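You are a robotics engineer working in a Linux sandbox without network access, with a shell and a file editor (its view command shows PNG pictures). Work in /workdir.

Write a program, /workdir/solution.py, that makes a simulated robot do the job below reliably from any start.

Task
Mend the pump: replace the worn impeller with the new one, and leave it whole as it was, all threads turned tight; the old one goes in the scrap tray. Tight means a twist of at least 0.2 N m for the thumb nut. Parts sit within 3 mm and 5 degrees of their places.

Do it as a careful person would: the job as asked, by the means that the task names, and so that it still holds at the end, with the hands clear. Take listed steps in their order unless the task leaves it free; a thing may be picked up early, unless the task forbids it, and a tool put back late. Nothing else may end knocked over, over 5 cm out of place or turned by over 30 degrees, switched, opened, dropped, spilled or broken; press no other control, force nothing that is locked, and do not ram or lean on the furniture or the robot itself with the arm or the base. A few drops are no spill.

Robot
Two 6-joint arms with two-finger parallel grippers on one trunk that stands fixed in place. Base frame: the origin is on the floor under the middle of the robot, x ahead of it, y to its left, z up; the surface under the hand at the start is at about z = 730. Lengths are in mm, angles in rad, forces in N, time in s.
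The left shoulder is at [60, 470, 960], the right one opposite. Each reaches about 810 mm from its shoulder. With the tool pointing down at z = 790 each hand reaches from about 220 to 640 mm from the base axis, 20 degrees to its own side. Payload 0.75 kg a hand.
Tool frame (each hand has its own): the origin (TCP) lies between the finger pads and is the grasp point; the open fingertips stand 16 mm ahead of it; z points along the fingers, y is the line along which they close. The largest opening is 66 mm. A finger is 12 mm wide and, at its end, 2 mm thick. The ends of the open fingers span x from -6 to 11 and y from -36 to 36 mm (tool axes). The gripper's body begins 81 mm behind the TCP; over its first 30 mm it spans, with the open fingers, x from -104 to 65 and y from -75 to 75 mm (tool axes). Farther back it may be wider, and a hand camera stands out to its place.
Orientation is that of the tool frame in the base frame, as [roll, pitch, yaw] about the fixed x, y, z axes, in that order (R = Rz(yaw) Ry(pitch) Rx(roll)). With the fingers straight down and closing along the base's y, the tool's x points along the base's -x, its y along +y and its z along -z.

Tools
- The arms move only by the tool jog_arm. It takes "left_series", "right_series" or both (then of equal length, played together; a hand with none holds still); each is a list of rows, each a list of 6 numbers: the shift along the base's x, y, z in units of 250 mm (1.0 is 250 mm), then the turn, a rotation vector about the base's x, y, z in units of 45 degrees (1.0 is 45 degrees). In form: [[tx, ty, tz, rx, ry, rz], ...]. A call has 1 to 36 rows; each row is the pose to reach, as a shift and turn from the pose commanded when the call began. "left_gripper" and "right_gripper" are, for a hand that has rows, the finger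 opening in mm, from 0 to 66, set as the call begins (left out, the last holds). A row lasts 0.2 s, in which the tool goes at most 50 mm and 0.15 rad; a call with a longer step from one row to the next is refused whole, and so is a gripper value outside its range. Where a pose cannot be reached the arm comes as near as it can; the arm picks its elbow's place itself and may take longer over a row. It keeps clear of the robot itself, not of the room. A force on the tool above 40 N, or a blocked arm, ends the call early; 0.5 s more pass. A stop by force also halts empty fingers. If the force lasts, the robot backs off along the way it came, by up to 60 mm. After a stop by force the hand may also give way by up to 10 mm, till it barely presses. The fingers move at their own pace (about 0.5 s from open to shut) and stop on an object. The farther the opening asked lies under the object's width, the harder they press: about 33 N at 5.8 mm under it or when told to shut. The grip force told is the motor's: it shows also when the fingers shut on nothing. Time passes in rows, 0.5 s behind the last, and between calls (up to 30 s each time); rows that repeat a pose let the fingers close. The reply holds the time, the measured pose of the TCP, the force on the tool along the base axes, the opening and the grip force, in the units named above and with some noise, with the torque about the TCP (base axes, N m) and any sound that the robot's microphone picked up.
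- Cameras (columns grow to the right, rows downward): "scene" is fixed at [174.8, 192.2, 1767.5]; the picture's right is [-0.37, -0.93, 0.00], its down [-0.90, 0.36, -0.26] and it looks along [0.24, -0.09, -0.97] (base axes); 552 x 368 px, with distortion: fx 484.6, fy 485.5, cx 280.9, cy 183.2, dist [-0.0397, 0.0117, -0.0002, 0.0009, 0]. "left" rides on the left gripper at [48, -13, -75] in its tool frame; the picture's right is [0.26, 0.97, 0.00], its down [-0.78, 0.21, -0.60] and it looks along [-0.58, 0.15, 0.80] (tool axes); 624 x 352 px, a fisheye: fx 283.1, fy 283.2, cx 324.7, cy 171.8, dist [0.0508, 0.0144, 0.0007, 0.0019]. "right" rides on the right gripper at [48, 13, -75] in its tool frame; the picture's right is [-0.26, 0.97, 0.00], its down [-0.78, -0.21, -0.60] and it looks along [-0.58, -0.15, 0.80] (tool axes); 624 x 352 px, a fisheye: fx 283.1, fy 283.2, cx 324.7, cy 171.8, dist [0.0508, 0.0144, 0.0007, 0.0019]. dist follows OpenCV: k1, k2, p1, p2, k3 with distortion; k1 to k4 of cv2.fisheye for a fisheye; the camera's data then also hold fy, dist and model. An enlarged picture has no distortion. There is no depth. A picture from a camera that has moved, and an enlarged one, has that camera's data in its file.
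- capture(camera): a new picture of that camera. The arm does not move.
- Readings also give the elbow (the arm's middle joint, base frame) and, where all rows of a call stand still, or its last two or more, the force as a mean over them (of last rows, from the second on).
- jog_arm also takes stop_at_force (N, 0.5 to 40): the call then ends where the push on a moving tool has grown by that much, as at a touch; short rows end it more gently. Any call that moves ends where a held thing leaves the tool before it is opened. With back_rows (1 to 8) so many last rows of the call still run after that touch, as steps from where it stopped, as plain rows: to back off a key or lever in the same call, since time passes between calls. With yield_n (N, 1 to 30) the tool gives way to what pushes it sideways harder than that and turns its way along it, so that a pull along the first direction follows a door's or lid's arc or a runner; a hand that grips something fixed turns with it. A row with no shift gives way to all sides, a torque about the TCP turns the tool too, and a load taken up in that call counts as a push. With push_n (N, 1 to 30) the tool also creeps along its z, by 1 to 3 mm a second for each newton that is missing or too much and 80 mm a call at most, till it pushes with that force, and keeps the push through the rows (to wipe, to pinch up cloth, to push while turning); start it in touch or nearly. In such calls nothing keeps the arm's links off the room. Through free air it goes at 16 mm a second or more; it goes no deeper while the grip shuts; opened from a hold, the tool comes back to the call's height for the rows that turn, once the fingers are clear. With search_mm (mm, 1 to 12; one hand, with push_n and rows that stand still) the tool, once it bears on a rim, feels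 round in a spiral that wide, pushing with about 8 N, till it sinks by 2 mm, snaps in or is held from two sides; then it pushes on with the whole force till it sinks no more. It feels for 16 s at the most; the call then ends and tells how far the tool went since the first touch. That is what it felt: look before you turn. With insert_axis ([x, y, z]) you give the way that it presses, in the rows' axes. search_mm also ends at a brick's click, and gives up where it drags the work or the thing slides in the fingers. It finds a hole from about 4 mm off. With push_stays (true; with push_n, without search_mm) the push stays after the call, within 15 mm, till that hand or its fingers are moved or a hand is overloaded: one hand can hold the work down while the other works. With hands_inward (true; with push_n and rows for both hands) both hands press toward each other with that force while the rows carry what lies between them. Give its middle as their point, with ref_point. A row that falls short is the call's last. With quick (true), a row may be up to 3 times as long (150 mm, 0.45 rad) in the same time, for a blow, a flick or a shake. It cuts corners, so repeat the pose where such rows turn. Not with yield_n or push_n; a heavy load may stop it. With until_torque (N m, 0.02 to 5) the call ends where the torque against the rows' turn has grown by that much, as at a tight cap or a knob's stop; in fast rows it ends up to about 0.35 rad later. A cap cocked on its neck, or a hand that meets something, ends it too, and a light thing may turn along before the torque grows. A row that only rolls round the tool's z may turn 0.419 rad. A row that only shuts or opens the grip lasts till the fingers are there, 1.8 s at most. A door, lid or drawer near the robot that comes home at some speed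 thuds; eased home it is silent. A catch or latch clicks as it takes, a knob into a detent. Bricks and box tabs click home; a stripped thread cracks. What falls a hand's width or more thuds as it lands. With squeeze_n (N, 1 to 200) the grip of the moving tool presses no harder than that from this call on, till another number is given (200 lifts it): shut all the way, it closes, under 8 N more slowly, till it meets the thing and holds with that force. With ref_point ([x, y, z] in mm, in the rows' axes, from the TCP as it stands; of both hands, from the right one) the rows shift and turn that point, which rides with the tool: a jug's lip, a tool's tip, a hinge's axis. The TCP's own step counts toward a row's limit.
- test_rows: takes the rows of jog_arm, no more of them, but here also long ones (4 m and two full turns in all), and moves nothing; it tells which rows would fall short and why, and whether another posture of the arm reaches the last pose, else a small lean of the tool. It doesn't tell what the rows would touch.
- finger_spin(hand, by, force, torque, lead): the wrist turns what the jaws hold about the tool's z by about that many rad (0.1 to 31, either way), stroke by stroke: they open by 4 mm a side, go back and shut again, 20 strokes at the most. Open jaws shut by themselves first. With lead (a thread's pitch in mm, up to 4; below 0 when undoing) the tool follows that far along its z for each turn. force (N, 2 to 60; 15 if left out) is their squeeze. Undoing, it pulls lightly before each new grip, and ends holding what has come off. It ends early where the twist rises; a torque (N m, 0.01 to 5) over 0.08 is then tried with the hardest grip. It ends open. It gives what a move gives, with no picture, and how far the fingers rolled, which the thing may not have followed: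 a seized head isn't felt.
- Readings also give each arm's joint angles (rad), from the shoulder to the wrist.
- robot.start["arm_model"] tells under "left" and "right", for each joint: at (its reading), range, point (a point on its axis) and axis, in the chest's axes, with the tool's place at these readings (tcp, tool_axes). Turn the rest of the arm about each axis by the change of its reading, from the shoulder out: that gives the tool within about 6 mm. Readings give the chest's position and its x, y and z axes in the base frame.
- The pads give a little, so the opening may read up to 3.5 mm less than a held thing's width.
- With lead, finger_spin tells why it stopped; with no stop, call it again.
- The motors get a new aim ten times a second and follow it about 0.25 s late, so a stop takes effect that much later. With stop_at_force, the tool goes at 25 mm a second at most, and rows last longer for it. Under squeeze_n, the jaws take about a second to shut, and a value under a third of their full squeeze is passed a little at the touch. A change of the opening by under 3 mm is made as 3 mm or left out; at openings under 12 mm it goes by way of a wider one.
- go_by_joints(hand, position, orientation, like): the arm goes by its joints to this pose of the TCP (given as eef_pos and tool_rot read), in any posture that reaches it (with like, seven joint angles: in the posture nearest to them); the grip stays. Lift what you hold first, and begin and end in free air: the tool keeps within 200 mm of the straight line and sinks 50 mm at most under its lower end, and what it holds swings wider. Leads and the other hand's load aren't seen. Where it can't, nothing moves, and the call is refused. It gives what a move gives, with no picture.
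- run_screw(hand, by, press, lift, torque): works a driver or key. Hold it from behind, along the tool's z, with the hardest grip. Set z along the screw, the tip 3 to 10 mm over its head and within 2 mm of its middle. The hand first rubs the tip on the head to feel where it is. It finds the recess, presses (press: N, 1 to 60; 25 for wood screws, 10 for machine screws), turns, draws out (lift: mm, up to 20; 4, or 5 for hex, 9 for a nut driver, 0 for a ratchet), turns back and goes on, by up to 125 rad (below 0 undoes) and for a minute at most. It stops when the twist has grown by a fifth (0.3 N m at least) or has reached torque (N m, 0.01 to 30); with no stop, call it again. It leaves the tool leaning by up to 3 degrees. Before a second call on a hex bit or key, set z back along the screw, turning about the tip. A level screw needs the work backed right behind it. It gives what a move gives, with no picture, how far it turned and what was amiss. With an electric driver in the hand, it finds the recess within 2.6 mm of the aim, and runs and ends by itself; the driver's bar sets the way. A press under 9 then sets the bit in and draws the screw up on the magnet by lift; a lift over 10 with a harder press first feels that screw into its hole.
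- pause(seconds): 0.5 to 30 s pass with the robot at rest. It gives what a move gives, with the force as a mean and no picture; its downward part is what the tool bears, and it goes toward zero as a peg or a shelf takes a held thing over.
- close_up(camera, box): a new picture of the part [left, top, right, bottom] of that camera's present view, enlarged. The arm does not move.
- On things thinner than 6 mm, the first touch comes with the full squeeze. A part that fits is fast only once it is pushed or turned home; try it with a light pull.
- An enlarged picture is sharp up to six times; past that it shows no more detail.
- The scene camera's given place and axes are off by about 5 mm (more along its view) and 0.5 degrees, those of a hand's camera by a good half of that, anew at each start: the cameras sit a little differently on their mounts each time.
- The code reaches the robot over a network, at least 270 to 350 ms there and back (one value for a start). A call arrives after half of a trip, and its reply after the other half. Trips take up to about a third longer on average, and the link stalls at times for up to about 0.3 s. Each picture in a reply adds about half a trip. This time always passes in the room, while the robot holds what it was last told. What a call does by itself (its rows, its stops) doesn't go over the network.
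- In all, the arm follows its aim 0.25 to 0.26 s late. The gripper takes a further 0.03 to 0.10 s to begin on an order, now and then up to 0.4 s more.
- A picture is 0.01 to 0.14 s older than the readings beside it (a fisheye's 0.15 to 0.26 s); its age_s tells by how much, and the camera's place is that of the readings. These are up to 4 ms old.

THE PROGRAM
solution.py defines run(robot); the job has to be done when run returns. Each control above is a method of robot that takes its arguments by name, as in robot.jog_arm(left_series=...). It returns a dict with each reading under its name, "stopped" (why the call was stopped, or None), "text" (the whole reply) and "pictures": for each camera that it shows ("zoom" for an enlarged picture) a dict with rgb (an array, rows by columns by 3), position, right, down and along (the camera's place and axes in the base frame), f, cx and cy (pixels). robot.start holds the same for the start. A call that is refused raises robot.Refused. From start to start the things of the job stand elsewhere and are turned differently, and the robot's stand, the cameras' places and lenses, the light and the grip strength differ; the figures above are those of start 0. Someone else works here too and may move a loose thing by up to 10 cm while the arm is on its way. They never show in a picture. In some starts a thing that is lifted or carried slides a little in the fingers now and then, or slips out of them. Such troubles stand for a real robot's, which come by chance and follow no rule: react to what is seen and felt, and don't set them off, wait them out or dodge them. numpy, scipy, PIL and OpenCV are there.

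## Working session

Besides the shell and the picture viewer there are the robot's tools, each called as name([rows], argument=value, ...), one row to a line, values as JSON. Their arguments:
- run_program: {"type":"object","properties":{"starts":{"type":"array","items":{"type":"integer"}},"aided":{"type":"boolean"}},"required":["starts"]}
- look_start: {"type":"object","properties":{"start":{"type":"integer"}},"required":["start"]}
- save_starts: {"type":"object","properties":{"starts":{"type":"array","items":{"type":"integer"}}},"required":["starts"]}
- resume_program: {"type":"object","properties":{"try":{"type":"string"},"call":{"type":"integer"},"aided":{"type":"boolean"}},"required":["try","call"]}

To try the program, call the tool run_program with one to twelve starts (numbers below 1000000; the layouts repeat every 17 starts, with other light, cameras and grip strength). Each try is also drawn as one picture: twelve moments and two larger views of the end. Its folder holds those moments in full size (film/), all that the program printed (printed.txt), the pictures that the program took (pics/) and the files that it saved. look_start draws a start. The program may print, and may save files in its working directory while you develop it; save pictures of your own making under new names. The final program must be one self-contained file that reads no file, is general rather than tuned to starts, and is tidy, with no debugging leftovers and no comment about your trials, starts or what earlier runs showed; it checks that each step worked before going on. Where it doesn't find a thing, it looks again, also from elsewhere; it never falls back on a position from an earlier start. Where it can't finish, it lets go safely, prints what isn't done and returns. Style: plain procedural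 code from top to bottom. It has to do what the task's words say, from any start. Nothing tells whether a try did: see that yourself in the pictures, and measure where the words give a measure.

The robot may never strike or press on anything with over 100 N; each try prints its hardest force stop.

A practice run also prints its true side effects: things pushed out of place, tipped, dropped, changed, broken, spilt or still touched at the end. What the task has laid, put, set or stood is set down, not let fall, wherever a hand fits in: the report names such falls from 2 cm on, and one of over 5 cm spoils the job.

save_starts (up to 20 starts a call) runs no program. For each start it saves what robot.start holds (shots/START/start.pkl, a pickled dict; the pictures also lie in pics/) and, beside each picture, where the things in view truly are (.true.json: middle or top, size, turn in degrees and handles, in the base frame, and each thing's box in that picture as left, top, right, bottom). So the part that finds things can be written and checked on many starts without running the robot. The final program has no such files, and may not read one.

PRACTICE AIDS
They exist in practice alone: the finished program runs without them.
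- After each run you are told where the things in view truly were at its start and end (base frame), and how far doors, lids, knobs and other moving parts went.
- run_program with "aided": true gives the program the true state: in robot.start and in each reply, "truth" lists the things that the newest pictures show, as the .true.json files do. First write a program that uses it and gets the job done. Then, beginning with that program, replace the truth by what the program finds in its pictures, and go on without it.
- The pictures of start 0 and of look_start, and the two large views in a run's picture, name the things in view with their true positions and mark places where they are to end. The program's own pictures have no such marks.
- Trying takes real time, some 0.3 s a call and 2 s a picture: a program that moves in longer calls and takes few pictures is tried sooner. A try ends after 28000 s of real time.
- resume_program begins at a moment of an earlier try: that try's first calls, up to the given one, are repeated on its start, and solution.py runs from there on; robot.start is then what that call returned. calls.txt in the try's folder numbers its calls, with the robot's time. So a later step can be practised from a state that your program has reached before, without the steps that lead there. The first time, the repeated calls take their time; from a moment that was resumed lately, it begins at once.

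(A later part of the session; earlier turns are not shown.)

run_program(starts=[176,177,178,179,180,181,182,183,184,185,186,187], aided=true)

```text
start 176: the program ran to its end; ended at 1613 s after 719 calls; force stops 0; side effects: none; picture: runs/059_start176/film.png
truly, at the start (base frame, mm): new impeller middle [474.0, -146.0, 753.0], turned 95.0 degrees; pump cover middle [429.0, 130.0, 852.0], turned -90.0 degrees; inlet strainer middle [429.0, 130.0, 863.0], turned -90.0 degrees; thumb nut middle [429.0, 196.0, 858.0], turned -90.0 degrees; thumb nut middle [429.0, 64.0, 858.0], turned -90.0 degrees; scrap tray top [339.0, -140.0, 746.0], turned -90.0 degrees; coolant pump middle [436.0, 130.0, 802.0], turned -90.0 degrees; pump board middle [409.0, 130.0, 742.0], turned -90.0 degrees; scrap tray middle [339.0, -140.0, 754.0], turned -90.0 degrees; leaflet middle [707.0, 215.0, 863.0], turned -87.0 degrees
truly, at the end (base frame, mm): pump cover middle [431.0, 131.0, 852.0], turned -90.0 degrees; inlet strainer middle [431.0, 130.0, 863.0], turned -90.0 degrees; thumb nut middle [430.0, 197.0, 858.0], turned 56.0 degrees; thumb nut middle [430.0, 65.0, 858.0], turned -177.0 degrees; worn impeller middle [340.0, -139.0, 757.0], turned -106.0 degrees; scrap tray top [339.0, -140.0, 746.0], turned -90.0 degrees
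Trouble: the right thumb nut slipped out of the fingers.
Trouble: the left thumb nut slipped out of the fingers.
Trouble: the cover slipped out of the fingers.
Trouble: the hub cap slipped out of the fingers.
Trouble: the worn impeller slipped out of the fingers.
Trouble: the new impeller slipped out of the fingers.
Trouble: the cover slipped out of the fingers.
Trouble: the strainer slipped out of the fingers.
Trouble: the right thumb nut slipped out of the fingers.
Trouble: the left thumb nut slipped out of the fingers.
The pump is mended.

start 177: the program ran to its end; ended at 1929 s after 567 calls; force stops 0; side effects: none; picture: runs/059_start177/film.png
truly, at the start (base frame, mm): new impeller middle [442.0, -59.0, 753.0], turned -92.0 degrees; pump cover middle [479.0, 80.0, 852.0], turned -90.0 degrees; inlet strainer middle [479.0, 80.0, 863.0], turned -90.0 degrees; thumb nut middle [479.0, 146.0, 858.0], turned -90.0 degrees; thumb nut middle [479.0, 14.0, 858.0], turned -90.0 degrees; scrap tray top [389.0, -190.0, 746.0], turned -90.0 degrees; scrap tray middle [389.0, -190.0, 754.0], turned -90.0 degrees; coolant pump middle [486.0, 80.0, 802.0], turned -90.0 degrees; pump board middle [459.0, 80.0, 742.0], turned -90.0 degrees
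truly, at the end (base frame, mm): new impeller middle [442.0, -59.0, 753.0], turned -92.0 degrees; pump cover middle [479.0, 152.0, 846.0], turned -64.0 degrees; inlet strainer middle [398.0, 386.0, 759.0], turned -89.0 degrees; hub cap middle [479.0, 80.0, 849.0], turned -90.0 degrees; thumb nut middle [479.0, 261.0, 750.0], turned -177.0 degrees; thumb nut middle [411.0, 260.0, 750.0], turned -168.0 degrees; worn impeller middle [479.0, 80.0, 831.0], turned -90.0 degrees; scrap tray top [389.0, -190.0, 746.0], turned -90.0 degrees
Trouble: the right thumb nut slipped out of the fingers.
Trouble: the left thumb nut slipped out of the fingers.
Trouble: the cover slipped out of the fingers.
Trouble: the cover is not to be found.
Trouble: the cover is not to be found.
Trouble: the cover is not to be found.
Trouble: the cover is not to be found.
Trouble: the cover is not to be found.
Trouble: the cover is not to be found.
Trouble: the cover is not to be found.
Not done: take off the cover; pull off the hub cap; lay the worn impeller in the scrap tray; fit the new impeller; press on the hub cap; fit the cover; fit the strainer; tighten the right thumb nut; tighten the left thumb nut.

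start 178: the program ran to its end; ended at 1400 s after 611 calls; force stops 0; side effects: none; picture: runs/059_start178/film.png
truly, at the start (base frame, mm): new impeller middle [505.0, -166.0, 753.0], turned -71.0 degrees; pump cover middle [429.0, 130.0, 852.0], turned -90.0 degrees; inlet strainer middle [429.0, 130.0, 863.0], turned -90.0 degrees; thumb nut middle [429.0, 196.0, 858.0], turned -90.0 degrees; thumb nut middle [429.0, 64.0, 858.0], turned -90.0 degrees; scrap tray top [339.0, -140.0, 746.0], turned -90.0 degrees; coolant pump middle [436.0, 130.0, 802.0], turned -90.0 degrees; scrap tray middle [339.0, -140.0, 754.0], turned -90.0 degrees; pump board middle [409.0, 130.0, 742.0], turned -90.0 degrees
truly, at the end (base frame, mm): pump cover middle [430.0, 130.0, 852.0], turned -90.0 degrees; inlet strainer middle [430.0, 130.0, 863.0], turned -90.0 degrees; thumb nut middle [430.0, 197.0, 858.0], turned 159.0 degrees; thumb nut middle [429.0, 65.0, 858.0], turned -178.0 degrees; worn impeller middle [339.0, -139.0, 757.0], turned -152.0 degrees; scrap tray top [339.0, -140.0, 746.0], turned -90.0 degrees
Trouble: the right thumb nut slipped out of the fingers.
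Trouble: the left thumb nut slipped out of the fingers.
Trouble: the cover slipped out of the fingers.
Trouble: the worn impeller slipped out of the fingers.
Trouble: the strainer slipped out of the fingers.
Trouble: the right thumb nut slipped out of the fingers.
The pump is mended.

start 179: the program ran to its end; ended at 1889 s after 842 calls; force stops 0; side effects: none; picture: runs/059_start179/film.png
truly, at the start (base frame, mm): new impeller middle [478.0, -239.0, 753.0], turned -119.0 degrees; pump cover middle [379.0, 80.0, 852.0], turned -90.0 degrees; inlet strainer middle [379.0, 80.0, 863.0], turned -90.0 degrees; thumb nut middle [379.0, 146.0, 858.0], turned -90.0 degrees; thumb nut middle [379.0, 14.0, 858.0], turned -90.0 degrees; scrap tray top [457.0, -76.0, 746.0], turned -179.0 degrees; scrap tray middle [457.0, -76.0, 754.0], turned -179.0 degrees; coolant pump middle [386.0, 80.0, 802.0], turned -90.0 degrees; pump board middle [359.0, 80.0, 742.0], turned -90.0 degrees; leaflet middle [670.0, 64.0, 863.0], turned -99.0 degrees
truly, at the end (base frame, mm): pump cover middle [380.0, 79.0, 852.0], turned -90.0 degrees; inlet strainer middle [380.0, 78.0, 863.0], turned -90.0 degrees; thumb nut middle [380.0, 145.0, 858.0], turned 77.0 degrees; thumb nut middle [379.0, 13.0, 858.0], turned -118.0 degrees; worn impeller middle [457.0, -75.0, 757.0], turned -99.0 degrees; scrap tray top [457.0, -76.0, 746.0], turned -179.0 degrees
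Trouble: the right thumb nut slipped out of the fingers.
Trouble: the left thumb nut slipped out of the fingers.
Trouble: the strainer slipped out of the fingers.
Trouble: the cover slipped out of the fingers.
Trouble: the new impeller slipped out of the fingers.
Trouble: the hub cap slipped out of the fingers.
Trouble: the cover slipped out of the fingers.
Trouble: the right thumb nut slipped out of the fingers.
The pump is mended.

start 180: the program ran to its end; ended at 1968 s after 905 calls; force stops 0; side effects: pump cover was dropped, not set down; impeller was dropped, not set down; picture: runs/059_start180/film.png
truly, at the start (base frame, mm): new impeller middle [553.0, -243.0, 753.0], turned 10.0 degrees; pump cover middle [479.0, 80.0, 852.0], turned -90.0 degrees; inlet strainer middle [479.0, 80.0, 863.0], turned -90.0 degrees; thumb nut middle [479.0, 146.0, 858.0], turned -90.0 degrees; thumb nut middle [479.0, 14.0, 858.0], turned -90.0 degrees; scrap tray top [389.0, -190.0, 746.0], turned -90.0 degrees; coolant pump middle [486.0, 80.0, 802.0], turned -90.0 degrees; pump board middle [459.0, 80.0, 742.0], turned -90.0 degrees; scrap tray middle [389.0, -190.0, 754.0], turned -90.0 degrees
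truly, at the end (base frame, mm): pump cover middle [480.0, 79.0, 852.0], turned -91.0 degrees; inlet strainer middle [480.0, 80.0, 863.0], turned -91.0 degrees; thumb nut middle [480.0, 146.0, 858.0], turned 60.0 degrees; thumb nut middle [479.0, 14.0, 858.0], turned -129.0 degrees; worn impeller middle [389.0, -190.0, 757.0], turned -100.0 degrees; scrap tray top [389.0, -190.0, 746.0], turned -90.0 degrees
Trouble: the left thumb nut slipped out of the fingers.
Trouble: the cover slipped out of the fingers.
Trouble: the worn impeller slipped out of the fingers.
Trouble: the worn impeller is not where it was.
Trouble: the new impeller slipped out of the fingers.
Trouble: the hub cap slipped out of the fingers.
Trouble: the hub cap is not where it was.
Trouble: the hub cap is not where it was.
Trouble: the cover slipped out of the fingers.
Trouble: the right thumb nut slipped out of the fingers.
Trouble: the right thumb nut slipped out of the fingers.
The pump is mended.

start 181: the program ran to its end; ended at 374 s after 136 calls; force stops 0; side effects: none; picture: runs/059_start181/film.png
truly, at the start (base frame, mm): new impeller middle [476.0, -158.0, 753.0], turned -29.0 degrees; pump cover middle [429.0, 130.0, 852.0], turned -90.0 degrees; inlet strainer middle [429.0, 130.0, 863.0], turned -90.0 degrees; thumb nut middle [429.0, 196.0, 858.0], turned -90.0 degrees; thumb nut middle [429.0, 64.0, 858.0], turned -90.0 degrees; scrap tray top [339.0, -140.0, 746.0], turned -90.0 degrees; coolant pump middle [436.0, 130.0, 802.0], turned -90.0 degrees; scrap tray middle [339.0, -140.0, 754.0], turned -90.0 degrees; pump board middle [409.0, 130.0, 742.0], turned -90.0 degrees; leaflet middle [711.0, 133.0, 863.0], turned -90.0 degrees
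truly, at the end (base frame, mm): new impeller middle [476.0, -158.0, 753.0], turned -29.0 degrees; pump cover middle [429.0, 130.0, 852.0], turned -90.0 degrees; inlet strainer middle [429.0, 130.0, 863.0], turned -90.0 degrees; thumb nut middle [429.0, 196.0, 858.0], turned -90.0 degrees; thumb nut middle [395.0, 91.0, 854.0], turned -80.0 degrees; scrap tray top [339.0, -140.0, 746.0], turned -90.0 degrees
Trouble: the right thumb nut slipped out of the fingers.
Trouble: the right thumb nut is not where it was.
Trouble: the right thumb nut is not where it was.
Trouble: the right thumb nut is not where it was.
Trouble: the right thumb nut is not where it was.
Trouble: the right thumb nut is not where it was.
Trouble: the right thumb nut is not where it was.
Trouble: the right thumb nut is not where it was.
Not done: take off the right thumb nut; take off the left thumb nut; take off the strainer; take off the cover; pull off the hub cap; lay the worn impeller in the scrap tray; fit the new impeller; press on the hub cap; fit the cover; fit the strainer; tighten the right thumb nut; tighten the left thumb nut.

start 182: the program ran to its end; ended at 1736 s after 789 calls; force stops 0; side effects: none; picture: runs/059_start182/film.png
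truly, at the start (base frame, mm): new impeller middle [415.0, 36.0, 753.0], turned 177.0 degrees; pump cover middle [429.0, 180.0, 852.0], turned -90.0 degrees; inlet strainer middle [429.0, 180.0, 863.0], turned -90.0 degrees; thumb nut middle [429.0, 246.0, 858.0], turned -90.0 degrees; thumb nut middle [429.0, 114.0, 858.0], turned -90.0 degrees; scrap tray top [430.0, -117.0, 746.0], turned 40.0 degrees; scrap tray middle [430.0, -117.0, 754.0], turned 40.0 degrees; coolant pump middle [436.0, 180.0, 802.0], turned -90.0 degrees; pump board middle [409.0, 180.0, 742.0], turned -90.0 degrees
truly, at the end (base frame, mm): pump cover middle [430.0, 178.0, 852.0], turned -90.0 degrees; inlet strainer middle [430.0, 178.0, 863.0], turned -90.0 degrees; thumb nut middle [430.0, 245.0, 858.0], turned 140.0 degrees; thumb nut middle [429.0, 113.0, 858.0], turned -179.0 degrees; worn impeller middle [430.0, -116.0, 757.0], turned -134.0 degrees; scrap tray top [430.0, -117.0, 746.0], turned 40.0 degrees
Trouble: the right thumb nut slipped out of the fingers.
Trouble: the right thumb nut slipped out of the fingers.
Trouble: the left thumb nut slipped out of the fingers.
Trouble: the cover slipped out of the fingers.
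Trouble: the worn impeller slipped out of the fingers.
Trouble: the new impeller slipped out of the fingers.
Trouble: the cover slipped out of the fingers.
Trouble: the right thumb nut slipped out of the fingers.
Trouble: the right thumb nut slipped out of the fingers.
Trouble: the left thumb nut slipped out of the fingers.
The pump is mended.

start 183: the program ran to its end; ended at 1303 s after 580 calls; force stops 0; side effects: none; picture: runs/059_start183/film.png
truly, at the start (base frame, mm): new impeller middle [485.0, -155.0, 753.0], turned -34.0 degrees; pump cover middle [429.0, 130.0, 852.0], turned -90.0 degrees; inlet strainer middle [429.0, 130.0, 863.0], turned -90.0 degrees; thumb nut middle [429.0, 196.0, 858.0], turned -90.0 degrees; thumb nut middle [429.0, 64.0, 858.0], turned -90.0 degrees; scrap tray top [339.0, -140.0, 746.0], turned -90.0 degrees; scrap tray middle [339.0, -140.0, 754.0], turned -90.0 degrees; coolant pump middle [436.0, 130.0, 802.0], turned -90.0 degrees; pump board middle [409.0, 130.0, 742.0], turned -90.0 degrees
truly, at the end (base frame, mm): pump cover middle [430.0, 129.0, 852.0], turned -90.0 degrees; inlet strainer middle [431.0, 128.0, 863.0], turned -90.0 degrees; thumb nut middle [234.0, 311.0, 743.0], turned 29.0 degrees; thumb nut middle [429.0, 63.0, 858.0], turned 137.0 degrees; worn impeller middle [340.0, -140.0, 757.0], turned 116.0 degrees; scrap tray top [339.0, -140.0, 746.0], turned -90.0 degrees
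Trouble: the right thumb nut slipped out of the fingers.
Trouble: the left thumb nut slipped out of the fingers.
Trouble: the cover slipped out of the fingers.
Trouble: the worn impeller slipped out of the fingers.
Trouble: the new impeller slipped out of the fingers.
Trouble: the cover slipped out of the fingers.
Trouble: the fingers missed the left thumb nut.
Trouble: the left arm fell short: out of reach.
Trouble: the left arm fell short: out of reach.
Trouble: the left arm fell short: out of reach.
Trouble: the left arm fell short: out of reach.
Trouble: the left arm fell short: out of reach.
Trouble: the left arm fell short: out of reach.
Trouble: the fingers missed the left thumb nut.
Not done: tighten the left thumb nut.

start 184: the program ran to its end; ended at 2069 s after 937 calls; force stops 0; side effects: none; picture: runs/059_start184/film.png
truly, at the start (base frame, mm): new impeller middle [371.0, -63.0, 753.0], turned -10.0 degrees; pump cover middle [379.0, 80.0, 852.0], turned -90.0 degrees; inlet strainer middle [379.0, 80.0, 863.0], turned -90.0 degrees; thumb nut middle [379.0, 146.0, 858.0], turned -90.0 degrees; thumb nut middle [379.0, 14.0, 858.0], turned -90.0 degrees; scrap tray top [384.0, -207.0, 746.0], turned -71.0 degrees; coolant pump middle [386.0, 80.0, 802.0], turned -90.0 degrees; scrap tray middle [384.0, -207.0, 754.0], turned -71.0 degrees; pump board middle [359.0, 80.0, 742.0], turned -90.0 degrees; leaflet middle [682.0, 72.0, 863.0], turned -96.0 degrees
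truly, at the end (base frame, mm): pump cover middle [380.0, 78.0, 852.0], turned -90.0 degrees; inlet strainer middle [380.0, 78.0, 863.0], turned -90.0 degrees; thumb nut middle [379.0, 145.0, 858.0], turned 160.0 degrees; worn impeller middle [385.0, -207.0, 757.0], turned -131.0 degrees; scrap tray top [385.0, -207.0, 746.0], turned -71.0 degrees
Trouble: the right thumb nut slipped out of the fingers.
Trouble: the left thumb nut slipped out of the fingers.
Trouble: the strainer slipped out of the fingers.
Trouble: the cover slipped out of the fingers.
Trouble: the hub cap slipped out of the fingers.
Trouble: the hub cap could not be approached.
Trouble: the hub cap is not where it was.
Trouble: the fingers missed the hub cap.
Trouble: the fingers missed the hub cap.
Trouble: the fingers missed the hub cap.
Trouble: the hub cap is not where it was.
Trouble: the worn impeller slipped out of the fingers.
Trouble: the right thumb nut slipped out of the fingers.
Trouble: the left thumb nut slipped out of the fingers.
Trouble: the left thumb nut slipped out of the fingers.
The pump is mended.

start 185: the program ran to its end; ended at 1705 s after 793 calls; force stops 0; side effects: none; picture: runs/059_start185/film.png
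truly, at the start (base frame, mm): new impeller middle [477.0, -29.0, 753.0], turned -11.0 degrees; pump cover middle [429.0, 130.0, 852.0], turned -90.0 degrees; inlet strainer middle [429.0, 130.0, 863.0], turned -90.0 degrees; thumb nut middle [429.0, 196.0, 858.0], turned -90.0 degrees; thumb nut middle [429.0, 64.0, 858.0], turned -90.0 degrees; scrap tray top [339.0, -140.0, 746.0], turned -90.0 degrees; coolant pump middle [436.0, 130.0, 802.0], turned -90.0 degrees; scrap tray middle [339.0, -140.0, 754.0], turned -90.0 degrees; pump board middle [409.0, 130.0, 742.0], turned -90.0 degrees
truly, at the end (base frame, mm): pump cover middle [431.0, 129.0, 852.0], turned -90.0 degrees; inlet strainer middle [431.0, 130.0, 863.0], turned -90.0 degrees; thumb nut middle [430.0, 196.0, 858.0], turned 163.0 degrees; thumb nut middle [430.0, 64.0, 858.0], turned -98.0 degrees; worn impeller middle [339.0, -140.0, 757.0], turned -154.0 degrees; scrap tray top [339.0, -140.0, 746.0], turned -90.0 degrees
Trouble: the right thumb nut slipped out of the fingers.
Trouble: the right thumb nut slipped out of the fingers.
Trouble: the left thumb nut slipped out of the fingers.
Trouble: the cover slipped out of the fingers.
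Trouble: the worn impeller slipped out of the fingers.
Trouble: the new impeller slipped out of the fingers.
Trouble: the hub cap slipped out of the fingers.
Trouble: the hub cap is not where it was.
Trouble: the left thumb nut slipped out of the fingers.
The pump is mended.

start 186: the program ran to its end; ended at 1643 s after 758 calls; force stops 0; side effects: none; picture: runs/059_start186/film.png
truly, at the start (base frame, mm): new impeller middle [523.0, -236.0, 753.0], turned 24.0 degrees; pump cover middle [429.0, 80.0, 852.0], turned -90.0 degrees; inlet strainer middle [429.0, 80.0, 863.0], turned -90.0 degrees; thumb nut middle [429.0, 146.0, 858.0], turned -90.0 degrees; thumb nut middle [429.0, 14.0, 858.0], turned -90.0 degrees; scrap tray top [339.0, -190.0, 746.0], turned -90.0 degrees; coolant pump middle [436.0, 80.0, 802.0], turned -90.0 degrees; pump board middle [409.0, 80.0, 742.0], turned -90.0 degrees; scrap tray middle [339.0, -190.0, 754.0], turned -90.0 degrees; leaflet middle [715.0, 96.0, 863.0], turned -99.0 degrees
truly, at the end (base frame, mm): pump cover middle [431.0, 79.0, 852.0], turned -90.0 degrees; inlet strainer middle [431.0, 78.0, 863.0], turned -90.0 degrees; thumb nut middle [429.0, 145.0, 858.0], turned 141.0 degrees; thumb nut middle [430.0, 13.0, 858.0], turned 43.0 degrees; worn impeller middle [340.0, -189.0, 757.0], turned -110.0 degrees; scrap tray top [339.0, -190.0, 746.0], turned -90.0 degrees
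Trouble: the right thumb nut slipped out of the fingers.
Trouble: the left arm fell short: stopped in row 7 (left hand): the held thing left the tool; the commanded pose is now the measured one.
Trouble: the left thumb nut slipped out of the fingers.
Trouble: the strainer slipped out of the fingers.
Trouble: the cover slipped out of the fingers.
Trouble: the new impeller slipped out of the fingers.
Trouble: the cover slipped out of the fingers.
Trouble: the right thumb nut slipped out of the fingers.
Trouble: the left thumb nut slipped out of the fingers.
The pump is mended.

start 187: the program ran to its end; ended at 1547 s after 499 calls; force stops 0; side effects: pump nut on the floor; picture: runs/059_start187/film.png
truly, at the start (base frame, mm): new impeller middle [466.0, 67.0, 753.0], turned -152.0 degrees; pump cover middle [429.0, 230.0, 852.0], turned -90.0 degrees; inlet strainer middle [429.0, 230.0, 863.0], turned -90.0 degrees; thumb nut middle [429.0, 296.0, 858.0], turned -90.0 degrees; thumb nut middle [429.0, 164.0, 858.0], turned -90.0 degrees; scrap tray top [339.0, -40.0, 746.0], turned -90.0 degrees; scrap tray middle [339.0, -40.0, 754.0], turned -90.0 degrees; coolant pump middle [436.0, 230.0, 802.0], turned -90.0 degrees; pump board middle [409.0, 230.0, 742.0], turned -90.0 degrees
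truly, at the end (base frame, mm): new impeller middle [466.0, 67.0, 753.0], turned -152.0 degrees; pump cover middle [430.0, 230.0, 852.0], turned -90.0 degrees; inlet strainer middle [430.0, 230.0, 863.0], turned -90.0 degrees; thumb nut middle [331.0, 174.0, 750.0], turned -48.0 degrees; scrap tray top [339.0, -40.0, 746.0], turned -90.0 degrees; coolant pump middle [437.0, 230.0, 802.0], turned -90.0 degrees
Trouble: the right thumb nut slipped out of the fingers.
Trouble: the left thumb nut slipped out of the fingers.
Trouble: the left thumb nut is not to be found.
Trouble: the left thumb nut is not to be found.
Trouble: the left thumb nut is not to be found.
Trouble: the left thumb nut is not to be found.
Trouble: the left thumb nut is not to be found.
Trouble: the left thumb nut is not to be found.
Trouble: the left thumb nut is not to be found.
Not done: take off the left thumb nut; take off the strainer; take off the cover; pull off the hub cap; lay the worn impeller in the scrap tray; fit the new impeller; press on the hub cap; fit the cover; fit the strainer; tighten the right thumb nut; tighten the left thumb nut.
```

```bash
cd /workdir && ls && ls src dev2 && wc -l src/p*.py && ls runs | tail -30
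```

```text
dev
dev2
final_050.py
pics
runs
shots
solution.py
src
src_old1
src_old10
src_old2
src_old3
src_old4
src_old5
src_old6
src_old7
src_old8
src_old9
start0
v.png
v2.png
dev2:
aims.py
drop.py
drops.py
full.py
h1.py
hs.py
ins.py
lags.npy
lags.py
lay.py
lg.sh
marg.py
mk.sh
mont.py
nutz.py
off.py
ov.py
pic.py
pics.py
rise.py
sag.py
sag2.py
shares.py
slips.py
studs.py
sub.py
sum.py
t1.py
t10.py
t11.py
t12.py
t13.py
t14.py
t15.py
t16.py
t2.py
t3.py
t4.py
t5.py
t6.py
t7.py
t8.py
t9.py
t_166.py
t_back.py
t_back2.py
t_cov.py
t_edge.py
t_gl.py
t_gl2.py
t_least.py
t_reg.py
t_reg2.py
t_side.py
t_side2.py
t_spot.py
t_stand.py
t_sv.py
tf.py
tune.py
tw.py
wrap.py
x1.py
x10.py
x11.py
x12.py
x13.py
x14.py
x15.py
x16.py
x17.py
x18.py
x19.py
x2.py
x20.py
x3.py
x4.py
x5.py
x6.py
x7.py
x8.py
x9.py

src:
p1_geometry.py
p2_solids.py
p3_things.py
p4_vision.py
p5_arms.py
p6_looking.py
p7_handling.py
p8_job.py
   88 src/p1_geometry.py
   90 src/p2_solids.py
  221 src/p3_things.py
  182 src/p4_vision.py
  240 src/p5_arms.py
  317 src/p6_looking.py
  498 src/p7_handling.py
  150 src/p8_job.py
 1786 total
050_start2003
050_start2004
050_start2005
050_start2006
050_start2007
050_start2008
050_start2009
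050_start2010
050_start2011
050_start2012
051_start168
052_start169
053_start173
054_start175
055_start175
056_start175
057_start173
058_start172
059_start176
059_start177
059_start178
059_start179
059_start180
059_start181
059_start182
059_start183
059_start184
059_start185
059_start186
059_start187
```

```bash
cd /workdir && python3 dev2/drops.py 059 2>&1 | head -150
```

```text
== 059_start176 The pump is mended.
   01 @62 nut(-69,179,58) -> @71 z2 t0 [true +1,+0 z8 t0]
   02 @111 nut(-0,122,158) -> @118 z3 t0 [true +1,-0 z8 t0]
   04 @151 cover(38,221,156) -> @156 z-3 t0 [true -0,+1 z12 t0]
   05 @166 cap(-10,305,152) -> @174 z-1 t0 [true +0,-1 z7 t0]
   06 @186 worn(-132,-122,28) -> @193 z-0 t0 [true -1,+2 z11 t0]
   07 @239 new(-130,-120,32) -> @246 z-1 t0 [true -0,+0 z11 t0]
   09 @318 cover(37,214,154) -> @323 z8 t10 [true +2,+1 z22 t10]
   10 @385 strainer(-1,1,147) -> @391 z104 t0 [true -1,-0 z121 t0]
   11 @428 nut(-79,172,138) -> @435 z22 t178 [true +2,+0 z8 t180]
   12 @582 nut(-3,86,157) -> @589 z21 t179 [true +2,+1 z8 t180]
== 059_start177 Not done: take off the cover; pull off the hub cap; lay the 
   01 @103 nut(-18,4,160) -> @120 z140 t0 [true +1,-2 z146 t0]
   02 @189 nut(-1,180,15) -> @198 z2 t0 [true -0,-1 z8 t0]
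   04 @229 cover(9,59,151) | 279 search cover is not to be found | 327 search cover is not to be found | 375 search cover is not to be found | 423 search cover is not to be found | 471 search cover is not to be found | 519 search cover is not to be found | 567 search cover is not to be found
== 059_start178 The pump is mended.
   01 @61 nut(-69,179,160) -> @68 z2 t0 [true +7,-6 z8 t0]
   02 @112 nut(-2,179,22) -> @121 z2 t0 [true +7,-4 z8 t0]
   04 @153 cover(52,305,129) -> @160 z-2 t0 [true +5,-4 z12 t0]
   06 @192 worn(-130,-119,61) -> @199 z-1 t0 [true +8,-6 z11 t0]
   10 @363 strainer(1,-0,128) -> @371 z104 t0 [true +7,-4 z121 t0]
   11 @403 nut(-75,170,137) -> @410 z22 t178 [true +8,-5 z8 t180]
== 059_start179 The pump is mended.
   01 @57 nut(-1,-65,143) -> @64 z117 t0 [true +19,+20 z122 t0]
   02 @150 nut(-2,80,156) -> @161 z22 t178 [true +20,+23 z8 t180]
   03 @192 strainer(-5,12,149) -> @198 z121 t0 [true +19,+23 z138 t2]
   04 @233 cover(53,306,30) -> @240 z-3 t0 [true +17,+23 z12 t0]
   07 @328 new(-80,-153,41) -> @337 z2 t0 [true +17,+23 z11 t0]
   08 @383 cap(68,171,135) -> @390 z5 t89 [true +12,+18 z9 t90]
   09 @518 cover(53,306,84) -> @524 z-3 t0 [true +17,+22 z12 t0]
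   11 @594 nut(-76,171,138) -> @606 z22 t178 [true +21,+22 z8 t180]
== 059_start180 The pump is mended.
   02 @166 nut(0,66,157) -> @173 z115 t30 [true -12,-12 z123 t32]
   04 @228 cover(21,121,153) -> @233 z2 t0 [true -15,-14 z17 t4]
   06 @261 worn(-1,0,112) -> @268 z79 t0 [true -14,-15 z89 t0] | 309 pick worn impeller is not where it was
   07 @349 new(78,-321,152) -> @354 z3 t0 [true -20,-16 z11 t0]
   08 @418 cap(72,192,139) -> @425 z6 t74 [true -15,-10 z9 t90] | 428 pick hub cap is not where it was | 457 set_down hub cap is not where it was
   09 @538 cover(33,134,152) -> @543 z1 t0 [true -15,-14 z16 t3]
   11 @625 nut(-81,168,136) -> @632 z22 t178 [true -13,-16 z8 t180] | 642 park nut slipped out of fingers
== 059_start181 Not done: take off the right thumb nut; take off the left th
   01 @57 nut(-2,-65,156) -> @65 z133 t178 [true +1,-9 z112 t180] | 68 pick nut is not where it was | 78 pick nut is not where it was | 89 pick nut is not where it was | 100 pick nut is not where it was | 112 pick nut is not where it was | 123 pick nut is not where it was | 134 pick nut is not where it was
== 059_start182 The pump is mended.
   01 @61 nut(0,-65,157) -> @68 z117 t0 [true +8,-6 z122 t0] | 105 park nut slipped out of fingers
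   02 @183 nut(1,180,26) -> @192 z2 t0 [true +7,-6 z8 t0]
   04 @223 cover(51,306,155) -> @228 z-2 t0 [true +6,-6 z12 t0]
   06 @265 worn(-130,-129,152) -> @270 z-0 t0 [true +8,-4 z11 t0]
   07 @320 new(-16,-143,33) -> @327 z2 t0 [true +7,-6 z11 t0]
   09 @418 cover(50,306,106) -> @423 z-2 t0 [true +6,-7 z12 t0]
   11 @497 nut(-76,172,136) -> @504 z21 t178 [true +8,-6 z8 t180] | 608 insert nut slipped out of fingers
   12 @706 nut(-1,182,15) -> @715 z2 t0 [true +8,-6 z8 t0]
== 059_start183 Not done: tighten the left thumb nut.
   01 @64 nut(-69,180,33) -> @73 z2 t0 [true -8,+2 z8 t0]
   02 @114 nut(-4,68,156) -> @131 z-4 t82 [true -8,-7 z1 t90]
   04 @165 cover(50,276,155) -> @170 z-3 t0 [true -10,+4 z12 t0]
   06 @204 worn(-21,-18,150) -> @212 z104 t12 [true -9,+2 z114 t12]
   07 @281 new(-130,-118,32) -> @288 z1 t0 [true -7,+5 z11 t0]
   09 @362 cover(31,195,151) -> @367 z-2 t0 [true -9,+4 z12 t0]
   12 | 521 pick fingers missed nut | 527 pick arm fell short: out of reach | 534 pick arm fell short: out of reach | 546 pick arm fell short: out of reach | 554 pick arm fell short: out of reach | 560 pick arm fell short: out of reach | 566 pick arm fell short: out of reach | 578 pick fingers missed nut
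== 059_start184 The pump is mended.
   01 @100 nut(-1,-64,122) -> @108 z117 t0 [true -0,+2 z122 t0]
   02 @203 nut(-2,68,157) -> @210 z15 t176 [true -2,+4 z8 t180]
   03 @220 strainer(-3,9,151) -> @226 z122 t0 [true -1,+3 z139 t2]
   04 @258 cover(43,251,159) -> @263 z-2 t0 [true -3,+7 z12 t0]
   05 @276 cap(-14,22,166) -> @283 z108 t157 [true -20,+25 z96 t0] | 298 pick hub cap could not be approached | 303 pick hub cap is not where it was | 326 pick fingers missed hub cap | 337 pick fingers missed hub cap | 348 pick fingers missed hub cap | 380 set_down hub cap is not where it was
   06 @400 worn(-111,-148,93) -> @407 z-1 t0 [true +0,+2 z11 t0]
   11 @657 nut(-78,176,136) -> @664 z2 t0 [true -2,+4 z8 t0]
   12 @762 nut(-46,172,177) -> @769 z20 t178 [true -0,+4 z8 t180] | 824 insert nut slipped out of fingers
== 059_start185 The pump is mended.
   01 | 59 pick nut slipped out of fingers @100 nut(-1,-67,115) -> @109 z116 t0 [true +4,-3 z122 t0]
   02 @197 nut(-2,179,127) -> @206 z2 t0 [true +5,-2 z8 t0]
   04 @236 cover(27,150,155) -> @241 z7 t10 [true +6,-0 z23 t12]
   06 @272 worn(-131,-120,122) -> @279 z-1 t0 [true +3,-1 z11 t0]
   07 | 327 park new impeller slipped out of fingers
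   08 @401 cap(72,256,137) -> @407 z4 t88 [true +1,-8 z9 t90] | 445 set_down hub cap is not where it was
   12 @711 nut(0,66,122) -> @720 z117 t0 [true +5,-3 z122 t0]
== 059_start186 The pump is mended.
   01 @64 nut(-0,-66,160) -> @71 z118 t0 [true +4,+1 z122 t0] | 80 undo arm fell short: stopped in row 7 (hand): held thing tool; commanded pose is now measured one
   02 @183 nut(1,179,9) -> @192 z2 t0 [true +4,+2 z8 t0]
   03 @205 strainer(-83,304,56) -> @212 z-0 t0 [true +5,+3 z17 t0]
   04 | 222 park cover slipped out of fingers
   07 @316 new(17,-251,153) -> @321 z1 t0 [true +6,+2 z11 t0]
   09 @410 cover(58,249,126) -> @417 z-2 t0 [true +4,+2 z12 t0]
   11 @479 nut(-77,172,138) -> @486 z21 t178 [true +6,+2 z8 t180]
   12 @670 nut(-0,66,123) -> @679 z118 t0 [true +5,+1 z122 t0]
== 059_start187 Not done: take off the left thumb nut; take off the strainer
   01 @60 nut(-3,-64,156) -> @67 z14 t175 [true -8,-0 z8 t180]
   02 @113 nut(-4,68,134) | 170 search nut is not to be found | 224 search nut is not to be found | 281 search nut is not to be found | 335 search nut is not to be found | 388 search nut is not to be found | 442 search nut is not to be found | 499 search nut is not to be found
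```

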